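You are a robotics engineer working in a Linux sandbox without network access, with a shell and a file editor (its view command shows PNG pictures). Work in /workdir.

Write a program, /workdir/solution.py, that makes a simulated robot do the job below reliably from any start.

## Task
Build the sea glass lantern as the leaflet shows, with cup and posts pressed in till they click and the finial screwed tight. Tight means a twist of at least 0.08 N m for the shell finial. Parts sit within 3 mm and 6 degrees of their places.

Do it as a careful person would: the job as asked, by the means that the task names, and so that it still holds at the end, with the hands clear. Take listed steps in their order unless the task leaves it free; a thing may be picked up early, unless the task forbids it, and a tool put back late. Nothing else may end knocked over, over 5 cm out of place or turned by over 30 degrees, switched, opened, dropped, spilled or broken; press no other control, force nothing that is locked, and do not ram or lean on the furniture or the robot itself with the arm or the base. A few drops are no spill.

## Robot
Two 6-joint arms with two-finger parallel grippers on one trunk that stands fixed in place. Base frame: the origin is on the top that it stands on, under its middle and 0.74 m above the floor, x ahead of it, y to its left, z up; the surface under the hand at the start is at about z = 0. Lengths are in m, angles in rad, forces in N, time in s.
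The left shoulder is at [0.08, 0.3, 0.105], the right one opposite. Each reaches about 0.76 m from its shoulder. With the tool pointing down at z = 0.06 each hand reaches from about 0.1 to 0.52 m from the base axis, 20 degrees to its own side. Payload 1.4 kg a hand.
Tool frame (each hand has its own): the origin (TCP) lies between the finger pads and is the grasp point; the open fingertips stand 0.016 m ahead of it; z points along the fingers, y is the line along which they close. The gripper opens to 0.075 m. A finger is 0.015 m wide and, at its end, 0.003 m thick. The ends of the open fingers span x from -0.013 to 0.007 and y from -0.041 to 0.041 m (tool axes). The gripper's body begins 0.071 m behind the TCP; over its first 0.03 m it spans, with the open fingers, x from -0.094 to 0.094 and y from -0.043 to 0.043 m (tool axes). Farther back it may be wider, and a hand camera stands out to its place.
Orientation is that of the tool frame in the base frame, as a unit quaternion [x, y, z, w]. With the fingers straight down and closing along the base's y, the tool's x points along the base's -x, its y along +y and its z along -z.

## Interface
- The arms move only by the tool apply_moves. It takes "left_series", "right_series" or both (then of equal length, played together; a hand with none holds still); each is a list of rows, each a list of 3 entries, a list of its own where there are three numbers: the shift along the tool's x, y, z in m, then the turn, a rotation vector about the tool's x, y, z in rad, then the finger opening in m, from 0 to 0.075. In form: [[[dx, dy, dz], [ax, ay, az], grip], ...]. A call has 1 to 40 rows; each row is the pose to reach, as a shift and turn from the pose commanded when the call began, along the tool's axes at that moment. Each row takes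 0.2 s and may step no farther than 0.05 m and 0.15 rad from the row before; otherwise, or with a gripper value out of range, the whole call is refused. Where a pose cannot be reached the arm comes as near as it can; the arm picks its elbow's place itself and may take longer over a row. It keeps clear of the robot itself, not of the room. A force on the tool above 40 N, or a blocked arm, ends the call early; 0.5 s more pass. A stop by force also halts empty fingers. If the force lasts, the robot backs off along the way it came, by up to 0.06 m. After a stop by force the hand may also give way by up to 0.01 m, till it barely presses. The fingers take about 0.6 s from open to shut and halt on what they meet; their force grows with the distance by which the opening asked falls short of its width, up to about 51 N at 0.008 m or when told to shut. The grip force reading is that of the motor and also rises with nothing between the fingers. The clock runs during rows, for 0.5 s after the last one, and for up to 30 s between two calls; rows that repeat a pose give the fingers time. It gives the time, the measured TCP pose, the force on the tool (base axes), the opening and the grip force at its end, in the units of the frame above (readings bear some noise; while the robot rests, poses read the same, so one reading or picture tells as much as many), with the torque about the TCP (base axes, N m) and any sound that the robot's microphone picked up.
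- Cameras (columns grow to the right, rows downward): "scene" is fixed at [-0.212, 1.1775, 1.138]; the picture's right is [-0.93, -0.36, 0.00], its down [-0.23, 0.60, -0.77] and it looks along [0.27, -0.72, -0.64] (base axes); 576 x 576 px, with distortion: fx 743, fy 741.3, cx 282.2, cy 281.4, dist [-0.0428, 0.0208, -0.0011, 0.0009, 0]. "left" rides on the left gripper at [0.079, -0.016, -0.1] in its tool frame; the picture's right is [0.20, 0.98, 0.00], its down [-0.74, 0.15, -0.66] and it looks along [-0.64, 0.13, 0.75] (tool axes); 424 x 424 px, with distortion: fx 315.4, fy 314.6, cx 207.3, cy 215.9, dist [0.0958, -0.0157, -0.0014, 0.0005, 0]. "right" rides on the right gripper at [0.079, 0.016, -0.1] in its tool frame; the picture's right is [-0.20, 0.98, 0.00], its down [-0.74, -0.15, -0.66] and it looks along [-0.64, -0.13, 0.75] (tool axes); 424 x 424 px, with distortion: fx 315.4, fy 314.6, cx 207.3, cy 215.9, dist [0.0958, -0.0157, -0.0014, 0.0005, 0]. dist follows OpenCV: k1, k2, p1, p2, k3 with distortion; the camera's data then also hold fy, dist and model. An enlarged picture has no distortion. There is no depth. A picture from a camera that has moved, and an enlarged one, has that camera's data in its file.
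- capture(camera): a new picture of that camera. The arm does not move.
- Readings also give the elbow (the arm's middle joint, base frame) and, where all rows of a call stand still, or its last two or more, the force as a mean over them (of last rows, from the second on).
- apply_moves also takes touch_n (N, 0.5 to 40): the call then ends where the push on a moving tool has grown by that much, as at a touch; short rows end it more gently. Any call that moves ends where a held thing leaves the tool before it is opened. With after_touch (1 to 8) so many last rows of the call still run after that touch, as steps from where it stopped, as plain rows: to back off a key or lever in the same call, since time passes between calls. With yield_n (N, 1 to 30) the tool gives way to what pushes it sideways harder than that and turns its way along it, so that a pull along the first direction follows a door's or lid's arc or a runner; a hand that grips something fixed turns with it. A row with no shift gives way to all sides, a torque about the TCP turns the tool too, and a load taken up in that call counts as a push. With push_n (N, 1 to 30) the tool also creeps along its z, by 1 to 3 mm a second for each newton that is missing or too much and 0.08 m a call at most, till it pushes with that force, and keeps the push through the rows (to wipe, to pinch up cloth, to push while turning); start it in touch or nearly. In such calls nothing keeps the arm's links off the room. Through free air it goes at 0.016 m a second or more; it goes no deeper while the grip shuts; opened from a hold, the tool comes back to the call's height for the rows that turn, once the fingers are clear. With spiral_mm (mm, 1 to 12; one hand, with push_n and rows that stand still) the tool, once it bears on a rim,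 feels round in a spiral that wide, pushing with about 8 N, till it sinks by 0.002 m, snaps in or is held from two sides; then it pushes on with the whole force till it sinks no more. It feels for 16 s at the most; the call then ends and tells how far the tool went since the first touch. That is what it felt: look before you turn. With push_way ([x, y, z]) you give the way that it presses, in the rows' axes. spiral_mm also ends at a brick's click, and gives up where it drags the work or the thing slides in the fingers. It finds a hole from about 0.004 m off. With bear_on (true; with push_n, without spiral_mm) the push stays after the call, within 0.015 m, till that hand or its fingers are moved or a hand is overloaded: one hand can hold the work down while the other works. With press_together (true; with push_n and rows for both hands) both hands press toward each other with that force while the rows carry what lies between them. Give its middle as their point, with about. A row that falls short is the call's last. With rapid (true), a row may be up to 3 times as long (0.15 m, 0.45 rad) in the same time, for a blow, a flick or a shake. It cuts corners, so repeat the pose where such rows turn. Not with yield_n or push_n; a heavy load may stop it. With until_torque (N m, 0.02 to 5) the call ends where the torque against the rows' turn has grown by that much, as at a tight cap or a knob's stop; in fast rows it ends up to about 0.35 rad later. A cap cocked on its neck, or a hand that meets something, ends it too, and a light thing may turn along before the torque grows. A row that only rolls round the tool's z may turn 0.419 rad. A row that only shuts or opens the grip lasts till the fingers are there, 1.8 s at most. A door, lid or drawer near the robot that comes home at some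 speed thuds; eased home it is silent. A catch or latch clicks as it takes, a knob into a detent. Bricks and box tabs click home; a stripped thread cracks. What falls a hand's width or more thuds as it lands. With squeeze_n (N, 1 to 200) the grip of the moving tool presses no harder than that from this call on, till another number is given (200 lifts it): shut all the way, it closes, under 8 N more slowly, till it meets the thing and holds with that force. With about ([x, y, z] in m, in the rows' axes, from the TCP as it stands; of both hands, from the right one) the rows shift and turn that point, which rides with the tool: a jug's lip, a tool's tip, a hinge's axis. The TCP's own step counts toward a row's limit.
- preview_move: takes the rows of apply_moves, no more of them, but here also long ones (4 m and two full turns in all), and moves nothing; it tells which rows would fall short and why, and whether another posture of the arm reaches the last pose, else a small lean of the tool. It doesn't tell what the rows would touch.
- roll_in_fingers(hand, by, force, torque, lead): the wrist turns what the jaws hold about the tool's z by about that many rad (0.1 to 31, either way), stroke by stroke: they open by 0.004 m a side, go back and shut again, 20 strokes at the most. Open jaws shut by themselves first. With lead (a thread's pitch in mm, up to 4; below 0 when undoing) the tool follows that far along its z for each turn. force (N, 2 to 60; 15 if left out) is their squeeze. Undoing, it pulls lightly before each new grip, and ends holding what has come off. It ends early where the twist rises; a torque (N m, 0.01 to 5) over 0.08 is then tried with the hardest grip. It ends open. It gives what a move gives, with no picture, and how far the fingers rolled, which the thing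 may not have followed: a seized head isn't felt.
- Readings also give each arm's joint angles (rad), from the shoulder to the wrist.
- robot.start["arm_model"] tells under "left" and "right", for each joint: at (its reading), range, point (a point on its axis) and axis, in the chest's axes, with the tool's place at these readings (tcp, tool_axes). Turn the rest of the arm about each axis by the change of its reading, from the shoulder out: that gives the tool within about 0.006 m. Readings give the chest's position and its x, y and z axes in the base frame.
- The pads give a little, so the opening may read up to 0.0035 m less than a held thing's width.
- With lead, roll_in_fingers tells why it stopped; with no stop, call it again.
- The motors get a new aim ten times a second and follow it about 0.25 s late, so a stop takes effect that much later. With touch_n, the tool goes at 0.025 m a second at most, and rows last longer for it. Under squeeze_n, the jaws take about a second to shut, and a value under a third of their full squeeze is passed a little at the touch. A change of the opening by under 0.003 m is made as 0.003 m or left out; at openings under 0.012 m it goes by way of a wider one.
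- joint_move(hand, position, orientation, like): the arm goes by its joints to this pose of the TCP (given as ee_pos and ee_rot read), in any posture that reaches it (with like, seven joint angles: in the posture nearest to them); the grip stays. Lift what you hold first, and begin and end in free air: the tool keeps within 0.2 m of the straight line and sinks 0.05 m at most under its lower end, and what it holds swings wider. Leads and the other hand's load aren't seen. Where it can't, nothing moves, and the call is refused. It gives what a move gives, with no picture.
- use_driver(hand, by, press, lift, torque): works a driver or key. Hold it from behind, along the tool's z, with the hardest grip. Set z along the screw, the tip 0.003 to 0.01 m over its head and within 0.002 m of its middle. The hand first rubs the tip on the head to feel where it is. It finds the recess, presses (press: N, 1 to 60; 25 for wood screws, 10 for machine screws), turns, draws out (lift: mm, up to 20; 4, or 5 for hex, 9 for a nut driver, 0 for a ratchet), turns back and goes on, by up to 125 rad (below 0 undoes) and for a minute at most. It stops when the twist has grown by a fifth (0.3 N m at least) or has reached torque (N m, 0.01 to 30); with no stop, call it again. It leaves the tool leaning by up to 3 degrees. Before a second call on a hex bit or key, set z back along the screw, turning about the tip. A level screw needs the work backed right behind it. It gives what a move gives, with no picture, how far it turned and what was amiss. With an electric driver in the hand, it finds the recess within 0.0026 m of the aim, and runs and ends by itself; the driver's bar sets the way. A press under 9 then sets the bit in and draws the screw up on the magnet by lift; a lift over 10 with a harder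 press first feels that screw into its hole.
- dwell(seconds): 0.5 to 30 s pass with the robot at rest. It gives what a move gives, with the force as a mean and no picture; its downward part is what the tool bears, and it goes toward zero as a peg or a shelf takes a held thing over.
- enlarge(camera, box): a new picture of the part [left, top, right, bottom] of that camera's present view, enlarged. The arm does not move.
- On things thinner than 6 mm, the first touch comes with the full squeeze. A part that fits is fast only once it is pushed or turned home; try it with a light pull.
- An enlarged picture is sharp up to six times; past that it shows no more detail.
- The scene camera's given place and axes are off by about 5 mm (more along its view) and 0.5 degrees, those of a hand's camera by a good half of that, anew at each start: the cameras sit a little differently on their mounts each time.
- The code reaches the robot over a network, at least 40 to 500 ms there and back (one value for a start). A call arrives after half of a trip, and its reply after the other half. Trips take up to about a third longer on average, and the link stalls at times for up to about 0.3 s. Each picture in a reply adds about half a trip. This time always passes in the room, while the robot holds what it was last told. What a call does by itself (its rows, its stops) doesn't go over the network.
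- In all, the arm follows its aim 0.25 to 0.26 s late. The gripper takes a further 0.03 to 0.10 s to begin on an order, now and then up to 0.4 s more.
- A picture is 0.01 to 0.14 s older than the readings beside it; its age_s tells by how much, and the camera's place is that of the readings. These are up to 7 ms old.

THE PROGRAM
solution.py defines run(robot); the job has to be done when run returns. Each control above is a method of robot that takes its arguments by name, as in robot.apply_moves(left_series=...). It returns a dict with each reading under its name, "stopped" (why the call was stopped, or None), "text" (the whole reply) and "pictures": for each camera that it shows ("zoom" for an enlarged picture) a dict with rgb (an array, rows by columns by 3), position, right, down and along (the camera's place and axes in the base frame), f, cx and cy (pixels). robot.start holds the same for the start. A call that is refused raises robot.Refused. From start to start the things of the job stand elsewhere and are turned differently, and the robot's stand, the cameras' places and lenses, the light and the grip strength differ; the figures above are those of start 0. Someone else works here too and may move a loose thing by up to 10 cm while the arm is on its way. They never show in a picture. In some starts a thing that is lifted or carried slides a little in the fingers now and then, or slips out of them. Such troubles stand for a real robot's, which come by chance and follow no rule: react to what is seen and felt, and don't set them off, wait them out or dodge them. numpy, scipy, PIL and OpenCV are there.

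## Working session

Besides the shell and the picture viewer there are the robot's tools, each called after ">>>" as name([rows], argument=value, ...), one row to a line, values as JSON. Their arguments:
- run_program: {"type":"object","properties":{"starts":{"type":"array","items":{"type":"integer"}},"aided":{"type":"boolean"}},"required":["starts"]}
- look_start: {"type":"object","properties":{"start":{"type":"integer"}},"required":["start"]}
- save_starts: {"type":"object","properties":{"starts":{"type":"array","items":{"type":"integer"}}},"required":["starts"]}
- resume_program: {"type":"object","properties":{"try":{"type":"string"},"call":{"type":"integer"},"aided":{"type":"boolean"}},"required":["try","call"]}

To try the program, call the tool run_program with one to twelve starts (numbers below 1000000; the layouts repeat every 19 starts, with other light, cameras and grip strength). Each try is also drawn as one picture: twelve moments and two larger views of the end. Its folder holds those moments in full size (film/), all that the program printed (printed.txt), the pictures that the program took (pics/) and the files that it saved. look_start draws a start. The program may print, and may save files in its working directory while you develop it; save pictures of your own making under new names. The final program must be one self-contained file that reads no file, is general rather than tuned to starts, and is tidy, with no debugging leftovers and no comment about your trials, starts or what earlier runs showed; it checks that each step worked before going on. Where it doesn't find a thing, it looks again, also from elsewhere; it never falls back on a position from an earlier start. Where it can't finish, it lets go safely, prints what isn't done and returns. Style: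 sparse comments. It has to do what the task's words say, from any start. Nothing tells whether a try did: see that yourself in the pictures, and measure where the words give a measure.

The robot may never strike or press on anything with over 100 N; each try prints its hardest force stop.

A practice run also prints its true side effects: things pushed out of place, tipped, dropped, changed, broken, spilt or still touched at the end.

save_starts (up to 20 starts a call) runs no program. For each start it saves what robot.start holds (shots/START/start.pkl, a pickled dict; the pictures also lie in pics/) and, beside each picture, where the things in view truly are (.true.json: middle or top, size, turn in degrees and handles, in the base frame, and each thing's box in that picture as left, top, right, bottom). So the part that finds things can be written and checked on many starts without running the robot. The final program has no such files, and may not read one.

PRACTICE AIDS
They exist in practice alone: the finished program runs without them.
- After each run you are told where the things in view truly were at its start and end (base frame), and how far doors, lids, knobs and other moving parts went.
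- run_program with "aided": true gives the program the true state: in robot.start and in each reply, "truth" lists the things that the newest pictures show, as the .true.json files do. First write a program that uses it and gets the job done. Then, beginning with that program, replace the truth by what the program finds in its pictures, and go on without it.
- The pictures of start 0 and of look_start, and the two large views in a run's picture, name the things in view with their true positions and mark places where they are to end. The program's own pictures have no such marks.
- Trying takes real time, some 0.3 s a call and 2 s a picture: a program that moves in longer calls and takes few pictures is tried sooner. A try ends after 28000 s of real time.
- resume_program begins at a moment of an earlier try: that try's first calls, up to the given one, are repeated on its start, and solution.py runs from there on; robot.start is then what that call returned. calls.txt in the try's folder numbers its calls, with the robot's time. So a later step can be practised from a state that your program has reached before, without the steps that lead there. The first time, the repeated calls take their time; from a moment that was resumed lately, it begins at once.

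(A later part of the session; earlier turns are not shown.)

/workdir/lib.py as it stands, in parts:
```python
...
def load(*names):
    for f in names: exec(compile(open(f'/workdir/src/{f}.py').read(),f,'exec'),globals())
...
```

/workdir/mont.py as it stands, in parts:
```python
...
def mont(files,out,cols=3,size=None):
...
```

```bash
cd /workdir && cat src/i_build.py src/j_screw.py src/x_seed.py src/x_two.py src/x_fin.py
```

```text
# ---------------------------------------------------------------- putting parts in their places

# For each kind, the part that bears it and its places on that part.
SEATS = {'cup': ('base', flat_pose(0, 0, BASE_TOP)[None]), 'candle': ('cup', flat_pose(0, 0, CUP_FLOOR)[None]),
         'post': ('base', pose(square(PITCH, SOCKET_FLOOR))),
         'pane': ('base', np.array([flat_pose(0, 0, 0, k * math.pi / 2) @ flat_pose(0, PITCH, BASE_TOP) for k in (0, 2, 1, 3)])),
         'frame': ('base', flat_pose(0, 0, SOCKET_FLOOR + POST_SHOULDER)[None]), 'roof': ('frame', flat_pose(0, 0, 0.004)[None]),
         'finial': ('roof', flat_pose(0, 0, ROOF_TOP)[None])}
Seat = collections.namedtuple('Seat', 'host local')
CLICKING = ('cup', 'post')


def seats_on_base(kind):
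    host, seats = SEATS[kind]
    return seats if host == 'base' else seats_on_base(host)[0] @ seats


class Fitter(Worker):
    """Puts parts on the base."""

    @property
    def base(self):
        return self.known('base')[0]

    def stands(self):
        """Poses for the base from which the arms reach all seats, the best first."""
        world, now = self.world, self.world.pose(self.base)
        steps = [(0.0, 0.0)] + [r * p[:2] for r in (0.022, 0.045, 0.07, 0.1) for p in circle(1, 0, 12)]
        stands, costs = [now], [-0.25]
        for step, slack in itertools.product(steps, (-0.15, 0, 0.15)):
            x, y = now[:2, 3] + step
            by = wrap(math.atan2(y - FOOT['right'][1], x - FOOT['right'][0]) + math.pi / 4 + slack - yaw_of(now), math.pi / 2)
            stands.append(flat_pose(x, y, 0, yaw_of(now) + by))
            costs.append(0.3 * abs(by) + 4 * np.linalg.norm(step))
        stands, costs = np.array(stands), np.array(costs)
        for kind in ('post', 'pane', 'frame', 'roof'):
            some = self.known(kind)[::3]
            for body in some:
                goals = variants(body.shape, stands[:, None] @ seats_on_base(kind))
                costs += ease(world, kind, world.pose(body), goals).max(1) / len(some)
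        rest = [body for body in world.things() if body not in world.family(self.base) and body.parent is None]
        around = np.vstack([apply(world.pose(body), body.shape.skin) for body in rest] + [POLE[:1, :3] + circle(0.065, 0)]
                           + [FOOT[hand] + rectangle(x, 0.04, 0) for hand in HANDS for x in (0.03, 0.05)]) * (1, 1, 0) + 0.012 * UP
        for k in np.flatnonzero(np.isfinite(costs))[1:]:
            gaps = self.base.shape.distance(apply(inverse(line(now, stands[k], 8)), around)).min(1)
            costs[k] += np.inf if gaps[1:].min() < min(0.008, gaps[0]) else 20 * max(0.035 - gaps[-1], 0)
        return [stands[k] for k in np.argsort(costs) if np.isfinite(costs[k])]

    def serves(self, stand):
        """Whether the panes, which are the hardest to place, can reach all their seats on a base that stands there."""
        return all(plan_grasp(self.world, pane, variants(pane.shape, stand @ seat), spare=0.008)
                   for seat in SEATS['pane'][1] for pane in self.known('pane')[::3])

    def place_base(self):
        """Slide and turn the base till all its seats are in good reach."""
        world, rig, base = self.world, self.rig, self.base
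        for _ in range(4):
            now = world.pose(base)
            for stand in filter(self.serves, self.stands()[:40]):
                if np.allclose(stand, now):
                    return
                grasp = plan_grasp(world, base, stand[None], hover=0.0)
                if grasp:
                    break
            else:
                raise Failed('there is no place for the base from which its seats are in reach')
            note('base from', now[:2, 3] * 1000, 'by', difference(stand, now) * 1000)  # DEBUG
            self.take(base, grasp)
            hand, grip, arm = grasp.hand, inverse(world.local(base)), world.arm(grasp.hand)
            rig.follow(hand, arm.solve(line(world.pose(base), shifted(stand, world.pose(base)[2, 3] * UP), 12)[1:] @ grip), 0.25)
            for _ in range(3):
                lag = np.clip(arm.solve(stand @ grip) - world.joints(hand), -0.06, 0.06)
                rig.send(hand, np.linspace(rig.aim[hand], rig.aim[hand] + lag, 5)[1:])
            rig.send(hand, np.linspace(rig.aim[hand], world.q[hand], 4)[1:])
            T = world.pose(base)
            self.release(base, None, flat_pose(*T[:2, 3], 0, yaw_of(T)), spread(0.006, 0.0002, 0.1, 5))
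            if not self.look(hand, world.family(base))[0]:
                raise Astray(base)
            note('base missed by', difference(world.pose(base), stand) * 1000)  # DEBUG

    def place(self, seat):
        return self.world.pose(seat.host) @ seat.local

    def offset(self, body, seat):
        return difference(self.world.pose(body), self.place(seat))

    def over(self, body, seat, rise):
        """The tool pose that holds the body that far above its seat."""
        return shifted(self.place(seat), rise * UP) @ inverse(self.world.local(body))

    def meeting(self, body, seat):
        """Points on the foot of a held body, and where they are to enter."""
        foot = body.shape.corners[body.shape.corners[:, 2] < 0.012]
        mouth = shifted(self.place(seat), HANDLING[body.kind].entry * UP)
        return np.vstack([apply(self.world.pose(body), foot), apply(mouth, foot)])

    def sight_in(self, body, seat, margin=0.025):
        """Look at a held body together with its seat, with every camera that has them in view."""
        world, hand, points = self.world, body.parent, self.meeting(body, seat)
        for camera in (hand, 'scene', other(hand)):
            if camera == hand or self.in_view(camera, points, [body, seat.host]) > 0.5:
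                seen = self.look(camera, world.family(self.base), [body], points=points, margin=margin if camera == hand else 0.03)
                note('   sight', camera, seen, self.offset(body, seat) * 1000, '+-%.2f' % (1000 * world.doubt_between(body, seat.host, points.mean(0))[0]))  # DEBUG
                if camera == hand and not seen[1]:
                    raise Astray(body)

    def call_observer(self, body, seat):
        """Bring the other hand's camera to where it looks across the direction that is most in doubt."""
        world, hand, points = self.world, body.parent, self.meeting(body, seat)
        middle = points.mean(0)
        doubtful = world.doubt_between(body, seat.host, middle)[1]
        tools = [self.over(body, seat, 0), backed_off(self.over(body, seat, 0)), world.pose(hand)]

        def cost(q, eyes):
            return 2 * (unit(eyes - middle) @ doubtful) ** 2 + 3 * np.linalg.norm(eyes - middle, axis=1)

        self.watch(other(hand), points, cost, (0.16, 0.4), (15, 55), self.swept(hand, world.arm(hand).solve(np.array(tools))), [body, seat.host])

    def aim_at(self, body, seat, scatter):
        """Bring a held body just above the mouth of its seat, off by a chance amount. Gives that amount."""
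        rig, hand, entry = self.rig, body.parent, HANDLING[body.kind].entry
        stray = np.r_[self.random.normal(0, scatter, 2), 0]
        rig.slide(hand, self.over(body, seat, entry + 0.007), 0.2)
        rig.creep(hand, shifted(self.over(body, seat, entry + 0.004), stray))
        self.sight_in(body, seat)
        rig.nudge(hand, shifted(self.over(body, seat, entry + 0.002), stray), self.world.local(body)[:3, 3])
        note('   aimed', self.offset(body, seat) * 1000)  # DEBUG
        return stray

    def enter(self, body, seat):
        """Lower a held body from above its seat till it has slipped in."""
        world, rig, hand, entry = self.world, self.rig, body.parent, HANDLING[body.kind].entry
        depth = 0.022 if body.kind == 'pane' else entry
        self.sight_in(body, seat, 0.1)
        for attempt in range(7):
            if attempt in (1, 4):
                self.call_observer(body, seat)
            stray = self.aim_at(body, seat, 0.0003 * max(attempt - 1, 0))
            for rise in np.linspace(entry - 0.002, entry - depth, int(depth / 0.006) + 2):
                rig.creep(hand, shifted(self.over(body, seat, rise), stray))
                note('   down to %.1f' % (rise * 1000), self.offset(body, seat) * 1000, rig.reply[hand + '_force'])  # DEBUG
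                if self.offset(body, seat)[2] > rise + 0.005:
                    break
            if self.offset(body, seat)[2] < entry - 0.55 * depth:
                return
            rig.slide(hand, self.over(body, seat, entry + 0.01), 0.2)
            world.doubt(body, SLIDING, np.eye(4))
        raise Failed(f'the {body} would not go into its place')

    def press(self, body, seat):
        """Press a held body home, a little harder each time. True if it clicked."""
        rig, hand = self.rig, body.parent
        rest, force = rig.aim[hand], 0
        for more in (10, 17, 24, 31):
            if not {'click', 'snap'} & set(rig.heard):
                rig.lean(hand, rest, self.world.pose(body)[:3, 3], force, more)
                force = more
                note('   press', force, self.offset(body, seat) * 1000, rig.reply[hand + '_force'], rig.heard)  # DEBUG
        rig.lean(hand, rest, self.world.pose(body)[:3, 3], force, 0)
        return bool({'click', 'snap'} & set(rig.heard))

    def fetch(self, body, places):
        """Take a part and hold it above one of the places on its host. Gives that seat and which place it is."""
        world, host = self.world, self.known(SEATS[body.kind][0])[0]
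        options = variants(body.shape, places).reshape(-1, 4, 4)
        grasp = plan_grasp(world, body, world.pose(host) @ options)
        if not grasp:
            self.relay(body, world.pose(host) @ options)
            grasp = plan_grasp(world, body, world.pose(host) @ options)
        if not grasp:
            raise Failed(f'no arm can take the {body} to its place')
        hand, seat = grasp.hand, Seat(host, options[grasp.goal])
        if body.parent not in HANDS:
            self.take(body, grasp)
        hover = world.arm(hand).solve(self.over(body, seat, HANDLING[body.kind].entry + HOVER))
        note('   hover', hover, 'tilt %.0f' % (tilt_of(world.arm(hand).forward(hover) @ pose(R=DOWN)) / DEGREE))  # DEBUG
        self.go(hand, hover)
        world.doubt(body, SLIDING, np.eye(4))
        return seat, grasp.goal * len(places) // len(options)

    def seat(self, body, places):
        """Fetch a part and put it in one of the places. Gives which."""
        world, rig, base = self.world, self.rig, self.base
        seat, which = self.fetch(body, places)
        hand = body.parent
        rig.heard.clear()
        self.enter(body, seat)
        if body.kind == 'pane':
            for rise in np.linspace(self.offset(body, seat)[2], 0, 5)[1:]:
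                rig.slide(hand, self.over(body, seat, rise), 0.2)
                note('   down to %.1f' % (rise * 1000), self.offset(body, seat) * 1000, rig.reply[hand + '_force'])  # DEBUG
        rig.creep(hand, self.over(body, seat, -0.002))
        if body.kind in CLICKING:
            self.press(body, seat)
        note('   seated', self.offset(body, seat) * 1000, rig.reply[hand + '_force'])  # DEBUG
        self.release(body, base, inverse(world.pose(base)) @ self.place(seat), spread(0.001, 0.002, 1.5, 2))
        for camera in (hand, 'scene'):
            self.look(camera, world.family(base), points=self.corners([body]), margin=0.025)
        note('   verify', self.offset(body, seat) * 1000)  # DEBUG
        trace_truth(self, body)  # DEBUG
        return which


# ---------------------------------------------------------------- screwing the finial on

THREAD_START = 0.0062
THREAD_PITCH = 0.001
STROKE_GRASP = pinch(0, math.pi / 4, (0, 0, 0.017)) @ flat_pose(0, 0, -0.008)
STROKE_OPENING = 0.048
# The twist that is read includes up to 0.08 N m of the joints' friction.
TIGHT = 0.08 + 0.1


class Screwer(Fitter):
    """Turns the finial in strokes about the stud, since the hand cannot point straight down at that height."""

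    def circling(self, hand, seat, tool, turns, rise):
        return self.world.arm(hand).reach(shifted(self.place(seat), rise * UP) @ pose(R=axis_turn(2, turns)) @ tool)

    def longest_stroke(self, hand, finial, seat, tool, rise):
        """The longest clockwise run of turns about the stud that the arm can follow."""
        turns = np.arange(540, -180, -4) * DEGREE
        q, room = self.circling(hand, seat, tool, turns, rise)
        free = room > 0.03
        free[free] = Room(self.world, hand, STROKE_OPENING, [finial]).clearance(q[free]) > 0.002
        runs = [turns[list(run)] for good, run in itertools.groupby(range(len(turns)), free.__getitem__) if good]
        stroke = max(runs, key=len, default=())
        if len(stroke) < 6:
            raise Failed('the arm has no room to turn the finial')
        return stroke

    def start_thread(self, finial):
        """Set the finial on the stud, turn it till the thread has it, and open the fingers. Gives the hand and the seat."""
        world, rig = self.world, self.rig
        seat = self.fetch(finial, SEATS['finial'][1])[0]
        hand = finial.parent
        for attempt in range(5):
            turns = self.longest_stroke(hand, finial, seat, inverse(world.local(finial)), THREAD_START)
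            seat, turns = Seat(seat.host, seat.local @ flat_pose(0, 0, 0, turns[0])), turns - turns[0]
            self.go(hand, world.arm(hand).solve(self.over(finial, seat, 0.022)))
            self.sight_in(finial, seat, 0.05)
            if attempt == 1:
                self.call_observer(finial, seat)
            self.aim_at(finial, seat, 0.0003 * attempt)
            for rise in (0.007, 0.003):
                rig.creep(hand, self.over(finial, seat, rise))
            tool = inverse(world.local(finial))
            if self.on_stud(finial, seat):
                rig.follow(hand, self.circling(hand, seat, tool, turns, 0.0025)[0], 0.7)
                seat, turns = Seat(seat.host, seat.local @ flat_pose(0, 0, 0, turns[-1])), turns - turns[-1]
                if self.on_stud(finial, seat):
                    rig.creep(hand, self.over(finial, seat, THREAD_START))
                    tool = inverse(world.local(finial))
                    world.put(finial, inverse(world.pose(self.base)) @ shifted(self.place(seat), THREAD_START * UP),
                              spread(0.0005, 0.001, 1, 0), self.base)
                    rig.set_grip(hand, STROKE_OPENING)
                    rig.follow(hand, self.circling(hand, seat, tool, turns[:len(turns) // 2:-1], THREAD_START)[0])
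                    return hand, seat
            rig.slide(hand, shifted(world.pose(hand), 0.018 * UP), 0.2)
        raise Failed('the finial would not go onto its stud')

    def on_stud(self, finial, seat):
        self.world.doubt(finial, SLIDING, np.eye(4))
        self.sight_in(finial, seat)
        offset = self.offset(finial, seat)
        return offset[2] < THREAD_START + 0.001 and np.linalg.norm(offset[:2]) < 0.002 and np.linalg.norm(offset[3:5]) < 5 * DEGREE

    def height(self, hand, finial, seat):
        """How far the finial is seen to stand above the roof."""
        self.world.doubt(finial, spread(0.0005, 0.001, 0.5, 0))
        if not any(self.look(camera, self.world.family(self.base), points=self.corners([finial]), margin=0.02)[0] for camera in (hand, 'scene')):
            raise Astray(self.base)
        note('   height', self.offset(finial, seat) * 1000)  # DEBUG
        return self.offset(finial, seat)[2]

    def stroke(self, hand, finial, seat, turns, rise, squeeze, **options):
        """Grip, turn through the turns and open. Gives the twist at the end, and whether the turn was stopped early."""
        world, rig = self.world, self.rig
        before = wrap(yaw_of(inverse(self.place(seat)) @ world.pose(hand) @ inverse(STROKE_GRASP)) - turns[0])
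        rig.follow(hand, self.circling(hand, seat, STROKE_GRASP, turns[0] + np.linspace(before, 0, 30), rise)[0])
        if not 0.023 < rig.set_grip(hand, 0.0, squeeze_n=squeeze) < 0.031:
            self.withdraw(hand, STROKE_OPENING)
            raise Astray(finial)
        cut = rig.follow(hand, self.circling(hand, seat, STROKE_GRASP, turns, rise - 0.0015)[0], **options)
        lever = world.pose(hand)[:3, 3] - self.place(seat)[:3, 3]
        twist = (rig.reply[hand + '_ft_torque'] + np.cross(lever, rig.reply[hand + '_force']))[2]
        note('   stroke', squeeze, 'twist %.2f' % twist, rig.reply[hand + '_ft_torque'], rig.reply[hand + '_force'], rig.reply[hand + '_grasp_force'], cut and cut[:80])  # DEBUG
        rig.set_grip(hand, STROKE_OPENING)
        return twist, bool(cut)

    def screw(self, finial):
        """Screw the finial down, then tighten it with a grip that is just firm enough."""
        hand, seat = self.start_thread(finial)
        turns = self.longest_stroke(hand, finial, seat, STROKE_GRASP, 0.0)
        middle = turns[len(turns) // 2 - 2:][:4]
        self.rig.slide(hand, shifted(self.place(seat), THREAD_START * UP) @ flat_pose(0, 0, 0, middle[0]) @ STROKE_GRASP)
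        rise, squeeze = THREAD_START, 17
        for count in range(int(10 * 2 * math.pi / np.ptp(turns))):
            twist, stopped = self.stroke(hand, finial, seat, turns, rise, 13, until_torque=0.12)
            if stopped or twist > 0.12 or count % 3 == 2:
                rise = max(self.height(hand, finial, seat), 0)
            if rise < 0.0013 and (stopped or twist > 0.12):
                twists = [self.stroke(hand, finial, seat, middle, rise, squeeze)[0] for _ in range(2)]
                if min(twists) > TIGHT:
                    return self.withdraw(hand, STROKE_OPENING)
                squeeze = min(squeeze + 3, 26)
        self.withdraw(hand, STROKE_OPENING)
        raise Failed('the finial did not come tight')
def true_pose(t):
    if t['name']=='shell finial' and t['tilt']>45: return pose(t['centre'],axis_turn(2,np.radians(t['yaw']+270))@axis_turn(0,np.pi/2))@pose((0,0,-.022))
    return flat_pose(*t['centre'][:2],t['foot_top_z'][0],np.radians(t['yaw']))
def seed(k,robot):
    w=k.world; rig=k.rig
    for h in HANDS:
        rig.slide(h,shifted(w.pose(h),[-0.04,0,0.035]))
        rig.follow(h,[home(h)])
    truth=list(robot.start['truth'])+list(robot.capture(camera='scene')['truth'])
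    for t in truth:
        kind=KIND.get(t['name'])
        if kind in(None,'post','pane') or k.known(kind): continue
        b=w.add(kind); T=true_pose(t); w.put(b,T,spread(.004,.0002,.1,1.5),about=flat_pose(*T[:3,3]))
        if kind in RACKS:
            for L in RACKS[kind][1]: w.put(w.add(RACKS[kind][0]),L,spread(.0003,.0002,.2,.3),b)
    L=[t['centre'] for t in truth if 'leaflet' in t['name']]+[(0.615,-0.045)]; note('leaflet',L)
    w.put(w.add('leaflet'),flat_pose(*L[0][:2]),spread(.05,0,0,10))
    w.wall=min(L[0][1]-0.5,-0.5)
    for h in HANDS: k.calibrate(h,6); k.park(h)
def run(robot):
    robot=Counted(robot); k=Fitter(robot); w=k.world; rig=k.rig
    try:
        seed(k,robot)
        k.place_base()
        for kind in ('cup','candle','post','pane','frame','roof'):
            free=list(SEATS[kind][1]); 
            for n,b in enumerate(k.known(kind)):
                free.pop(k.seat(b,np.array(free[:2] if kind=='pane' and n==0 else free[:1] if kind=='pane' and n==1 else free)))
            checkpoint(k,kind)
        b=k.known('finial')[0]; k.last=k.fetch(b,SEATS['finial'][1])[0]; k.sight_in(b,k.last); checkpoint(k,'hover')
    except Failed as e: print('FAILED',e); note('FAILED',e); checkpoint(k,'failed')
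    finally: save_calls()
def fin_truth(robot):
    t=[t for t in robot.truth or [] if 'finial' in t['name'] or 'roof' in t['name'] or 'base' in t['name']]
    return [(x['centre'],x['yaw'],x['tilt']) for x in t]
def run(robot):
    robot=Counted(robot); k=restore('/workdir/runs/013_start2/ck_hover.pkl',robot); w=k.world; rig=k.rig; k.__class__=Screwer
    b=k.known('finial')[0]
    try:
        k.screw(b); note('done',fin_truth(robot)); checkpoint(k,'done')
        hand='right'; seat=Seat(k.known('roof')[0],SEATS['finial'][1][0])
        turns=k.longest_stroke(hand,b,seat,STROKE_GRASP,0.0); middle=turns[len(turns)//2-3:][:6][::-1]
        rig.slide(hand,k.place(seat)@flat_pose(0,0,0,middle[0])@STROKE_GRASP)
        for sq in (4,6,8,10,13,16,20,25):
            k.stroke(hand,b,seat,middle,0.0015,sq); k.height(hand,b,seat); note('undo',sq,fin_truth(robot))
    finally: save_calls()
```

```bash
cd /workdir && cat src/y_trace.py lib.py t_seed.py src/x_survey.py sv.py
```

```text
import pickle, time
LOG = open('log.txt', 'w', buffering=1)
PICS = []
T0 = time.time()
np.set_printoptions(precision=2, suppress=True, linewidth=200)


def note(*words):
    print('%4d' % (time.time() - T0), *words, file=LOG)


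CALLS = []


def trace_call(rig, hand, cut, options):
    r = rig.reply
    CALLS.append(dict(hand=hand, aim=rig.aim[hand], q=rig.world.q[hand], F=r[hand + '_force'], M=r[hand + '_ft_torque'], gap=r[hand + '_finger_gap'],
                      text=r['text'], clock=r['clock'], truth=r.get('truth'), options=options))
    odd = [l for l in r['text'].split('\n') if l and not l.startswith(('left_', 'right_', 'clock', 'chest', 'truth', 'Moved', 'Done', 'left joints', 'right joints'))]
    if cut or any(w in r['text'] for w in ('click', 'thud', 'crack', 'sound', 'heard')):
        note('   call', len(CALLS), hand, 'CUT' if cut else '', cut, ' / '.join(odd)[:300])


def trace_picture(rig, picture, data):
    picture.number = len(PICS)
    PICS.append(None)


def sketch(world, picture, bodies=None, text=''):
    im = picture.rgb[..., ::-1].copy()
    bodies = world.things() if bodies is None else bodies
    for x in Sight(world, picture, bodies, 5).pixels if bodies else ():
        cv2.circle(im, (int(round(x[0] * 16)), int(round(x[1] * 16))), 10, (0, 0, 255), -1, cv2.LINE_AA, 4)
    cv2.putText(im, '%d %s %s' % (picture.number, picture.camera[0], text), (3, 14), 0, 0.5, (0, 255, 255), 1)
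    cv2.imwrite('s%03d.jpg' % picture.number, im, [cv2.IMWRITE_JPEG_QUALITY, 88])


def save_calls():
    pickle.dump(CALLS, open('calls.pkl', 'wb'))


KIND = {'lantern base': 'base', 'corner post': 'post', 'sea glass pane': 'pane', 'top frame': 'frame', 'lantern roof': 'roof', 'candle cup': 'cup',
        'votive candle': 'candle', 'shell finial': 'finial', 'post block': 'post block', 'pane block': 'pane block'}


class Counted:
    def __init__(self, robot):
        self.robot, self.start, self.Refused, self.calls, self.truth = robot, robot.start, robot.Refused, 0, None

    def __getattr__(self, name):
        def call(**kw):
            self.calls += 1
            r = getattr(self.robot, name)(**kw)
            self.truth = r.get('truth') or self.truth
            return r
        return call


def trace_truth(worker, body):
    truth = getattr(worker.rig.robot, 'truth', None)
    if truth:
        p = worker.world.pose(body)[:3, 3]
        t = min((t for t in truth if KIND.get(t['name']) == body.kind), key=lambda t: np.linalg.norm(t['centre'][:2] - p[:2]), default=None)
        note('   truth', t and (t['centre'], t['foot_top_z'], t['yaw'], t['tilt']), 'mine', p * 1000)


class Saver(pickle.Pickler):
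    def persistent_id(self, thing):
        if isinstance(thing, type) and globals().get(thing.__name__) is thing:
            return 'class', thing.__name__
        if isinstance(thing, Shape):
            return 'shape', next(k for k, s in SHAPES.items() if s is thing)
        if isinstance(thing, Counted):
            return 'robot', ''


def restore(path, robot):
    class Loader(pickle.Unpickler):
        def persistent_load(self, key):
            return {'class': globals(), 'shape': SHAPES, 'robot': {'': robot}}[key[0]][key[1]]
    worker, calls, pictures = Loader(open(path, 'rb')).load()
    if robot:
        robot.calls = calls
    return worker


def checkpoint(worker, name):
    Saver(open(f'ck_{name}.pkl', 'wb')).dump((worker, worker.rig.robot.calls, len(PICS)))
    note('CHECKPOINT', name, 'call', worker.rig.robot.calls)
import pickle,sys,time,glob,os,re
def load(*names):
    for f in names: exec(compile(open(f'/workdir/src/{f}.py').read(),f,'exec'),globals())
load(*[os.path.basename(f)[:-3] for f in sorted(glob.glob('/workdir/src/[a-m]_*.py'))])
np.set_printoptions(precision=4,suppress=True,linewidth=170)
from mont import mont
KIND={'lantern base':'base','corner post':'post','sea glass pane':'pane','top frame':'frame','lantern roof':'roof','candle cup':'cup','votive candle':'candle','shell finial':'finial','post block':'post block','pane block':'pane block'}
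def true_pose(t):
    if t['name']=='shell finial' and t['tilt']>45: return pose(t['centre'],axis_turn(2,np.radians(t['yaw']+270))@axis_turn(0,np.pi/2))@pose((0,0,-.022))
    return flat_pose(*t['centre'][:2],t['foot_top_z'][0],np.radians(t['yaw']))
def draw(world,pic,bodies=None,color=(0,0,255),text=''):
    im=pic.rgb[...,::-1].copy()
    for x in Sight(world,pic,bodies or world.things(),4).pixels: cv2.circle(im,(int(round(x[0]*16)),int(round(x[1]*16))),10,color,-1,cv2.LINE_AA,4)
    cv2.putText(im,text,(3,14),0,0.5,(0,255,255),1)
    return im
def truth_world(s):
    import json
    st=pickle.load(open(f'/workdir/shots/{s}/start.pkl','rb')); w=World(st); seen=set()
    for c in ('scene','left','right'):
        for t in json.load(open(f'/workdir/shots/{s}/pics/000_{c}.true.json'))['things']:
            kind=KIND.get(t['name'])
            if kind in(None,'post','pane') or kind in seen: continue
            seen.add(kind); b=w.add(kind); w.put(b,true_pose(t),spread(.001,.0002,.1,1))
            if kind in RACKS:
                for L in RACKS[kind][1]: w.put(w.add(RACKS[kind][0]),L,spread(.0003,.0002,.2,.3),b)
    w.put(w.add('leaflet'),flat_pose(0.61,-0.045),spread(.05,0,0,10))
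    for h in HANDS: w.q[h]=home(h)
    w.wall=-0.55
    return w
def of(w,kind): return [b for b in w.things() if b.kind==kind]
def run_pictures(run):
    """Yields (number, camera, data, readings {hand:(q,gap)}) for the pictures of a run."""
    import json
    run=glob.glob('/workdir/runs/'+run)[0]
    C=pickle.load(open(run+'/calls.pkl','rb')); fs=sorted(glob.glob(run+'/pics/*.json'))
    fs=[f for f in fs if not os.path.basename(f).startswith('000') and 'true' not in f]
    k=-1; n=0; state={}
    for l in open(run+'/calls.txt'):
        l=l.split()
        if l[3]=='apply_moves': k+=1; state[C[k]['hand']]=(C[k]['q'],C[k]['gap'])
        elif l[3] in('capture','enlarge'):
            d=json.load(open(fs[n])); d['rgb']=cv2.imread(fs[n][:-4]+'png')[...,::-1].copy(); n+=1
            cam='scene' if d['position'][2]>0.7 else min(state,key=lambda h:np.linalg.norm(apply(AS_READ[h].forward(state[h][0]),(0.079,0,-0.1))-d['position']))
            yield n-1,cam,d,dict(state)
def checkpoint_of(run,name):
    g=globals()
    if 'restore' not in g:
        exec(open('/workdir/src/y_trace.py').read().replace("open('log.txt', 'w', buffering=1)","sys.stdout").replace('np.set_printoptions','dict'),g)
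    return restore(glob.glob('/workdir/runs/'+run)[0]+f'/ck_{name}.pkl',None)
LAYOUT={}
def layout(s):
    """kind -> true pose at the start of layout s%19, from all truth on file."""
    import json
    s%=19
    if s not in LAYOUT:
        ts=[t for c in ('scene','left','right') for t in json.load(open(f'/workdir/shots/{s}/pics/000_{c}.true.json'))['things']]
        for f in glob.glob(f'/workdir/runs/018_start{s+19}/survey.pkl'): ts+=[t for p in pickle.load(open(f,'rb'))['pics'] for t in p['truth'] or []]
        L={}
        for t in ts:
            kind=KIND.get(t['name'],'leaflet' if t['name']=='lantern leaflet' else None)
            if kind and kind not in L and kind not in('post','pane'): L[kind]=true_pose(t) if kind!='leaflet' else flat_pose(*t['centre'][:2],0,np.radians(t['yaw']+90))
        LAYOUT[s]=L
    return LAYOUT[s]
def fill(w,s,sig=None):
    for kind,T in layout(s).items():
        b=w.add(kind); w.put(b,T,spread(.0007,.0002,.1,.5) if sig is None else sig,about=flat_pose(*T[:3,3]))
        if kind in RACKS:
            for L in RACKS[kind][1]: w.put(w.add(RACKS[kind][0]),L,spread(.0003,.0002,.2,.3),b)
def start_of(run):
    import json
    run=glob.glob('/workdir/runs/'+run)[0]; s=int(run.split('start')[-1])
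    return pickle.load(open(f'/workdir/shots/{s}/start.pkl','rb')) if s<19 else pickle.load(open(run+'/survey.pkl','rb'))['start']
exec(open('lib.py').read())
np.set_printoptions(precision=2,suppress=True,linewidth=200)
ORDER=['base','roof','pane block','leaflet','candle','cup','frame','post block','finial']
for s in range(19,29):
    S=pickle.load(open(f'runs/018_start{s}/survey.pkl','rb')); w=World(S['start']); p=S['pics'][0]; w.q=dict(p['q']); pic=Picture('scene',p['data']); L=layout(s); line_=''
    t=time.time(); scan=Scan(w,pic)
    for kind in ORDER:
        seeds=scan.patches(kind,scan.bare(),6); T=L.get(kind,flat_pose(.61,-.05)); c=apply(T,SHAPES[kind].middle)
        d=np.linalg.norm(seeds[:,:2]-c[:2],axis=1); k=d.argmin() if len(d) else None
        b=w.add(kind); w.put(b,T,spread(.001,.0002,.1,1))
        if kind in RACKS:
            for R in RACKS[kind][1]: w.put(w.add(RACKS[kind][0]),R,spread(.0003,.0002,.2,.3),b)
        vis=1-w.hidden(apply(T,b.shape.skin),'scene',scan.eye,w.family(b)).mean()
        if kind in LANDMARKS: observe(w,pic,w.family(b),0.8,60)
        line_+='|%s v%.1f '%(kind[:4],vis)+('#%d/%d %3d %.2f'%(k,len(d),d[k]*1000,scan.scores[k]) if len(d) else '-            ')
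    print(s,line_,'%.1fs'%(time.time()-t))
def run(robot):
    robot=Counted(robot); k=Fitter(robot); w=k.world; rig=k.rig; out=[]
    def keep(cam,r,key): out.append(dict(cam=cam,data={a:b for a,b in r['pictures'][key].items()},q=dict(w.q),play=dict(w.play),gap=dict(w.gap),truth=r.get('truth'),zoom=key=='zoom'))
    for h in HANDS:
        rig.slide(h,shifted(w.pose(h),[-0.04,0,0.035]))
        rig.follow(h,[home(h)])
    keep('scene',robot.capture(camera='scene'),'scene')
    for x in (0,192,384):
        for y in (96,288): keep('scene',robot.enlarge(camera='scene',box=[x,y,x+192,y+192]),'zoom')
    for h in HANDS:
        s=1 if h=='left' else -1
        for a,t,r in ((0.3,0.75,0.2),(-0.35,0.85,0.22),(-0.95,0.8,0.2)):
            q=AS_READ[h].solve(pose(FOOT[h]+(r,0,0.29),down_tool(0,t))); q[0]=a*s
            rig.follow(h,[q]); keep(h,robot.capture(camera=h),h)
        keep('scene',robot.capture(camera='scene'),'scene')
        rig.follow(h,[home(h)])
    pickle.dump(dict(start={a:b for a,b in robot.start.items()},pics=out),open('survey.pkl','wb'))
import sys,glob
from mont import mont
run=glob.glob('runs/'+sys.argv[1])[0]
idx=[]
for a in sys.argv[4:]:
    if '-' in a: x,y=a.split('-'); idx+=range(int(x),int(y)+1)
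    else: idx.append(int(a))
import cv2,os
mont([cv2.imread(f'{run}/s{i:03d}.jpg') for i in idx if os.path.exists(f'{run}/s{i:03d}.jpg')],'pics/v.png',int(sys.argv[2]),int(sys.argv[3]))
```

```bash
cd /workdir && cat mont.py && cat > t_v1.py <<'E'
exec(open('lib.py').read())
ims=[]
for s in range(19,28):
    S=pickle.load(open(f'runs/018_start{s}/survey.pkl','rb')); ims.append(np.asarray(S['pics'][0]['data']['rgb'])[...,::-1].copy())
mont(ims,'pics/v.png',3,576)
E
OMP_NUM_THREADS=1 python3 t_v1.py
```

```text
import sys,cv2,numpy as np
def mont(files,out,cols=3,size=None):
    ims=[cv2.imread(f) if isinstance(f,str) else f for f in files]
    if size is None: size=max(i.shape[1] for i in ims)
    h=int(size*ims[0].shape[0]/ims[0].shape[1])
    ims=[cv2.resize(i,(size,h),interpolation=cv2.INTER_AREA if i.shape[1]>size else cv2.INTER_CUBIC) for i in ims]
    for i,f in zip(ims,files):
        if isinstance(f,str): cv2.putText(i,f.split('/')[-1][:-4],(3,14),0,0.5,(0,255,255),1)
    while len(ims)%cols: ims.append(np.zeros_like(ims[0]))
    cv2.imwrite(out,np.vstack([np.hstack(ims[k:k+cols]) for k in range(0,len(ims),cols)]))
if __name__=='__main__':
    mont(sys.argv[4:],sys.argv[1],int(sys.argv[2]),int(sys.argv[3]))
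```

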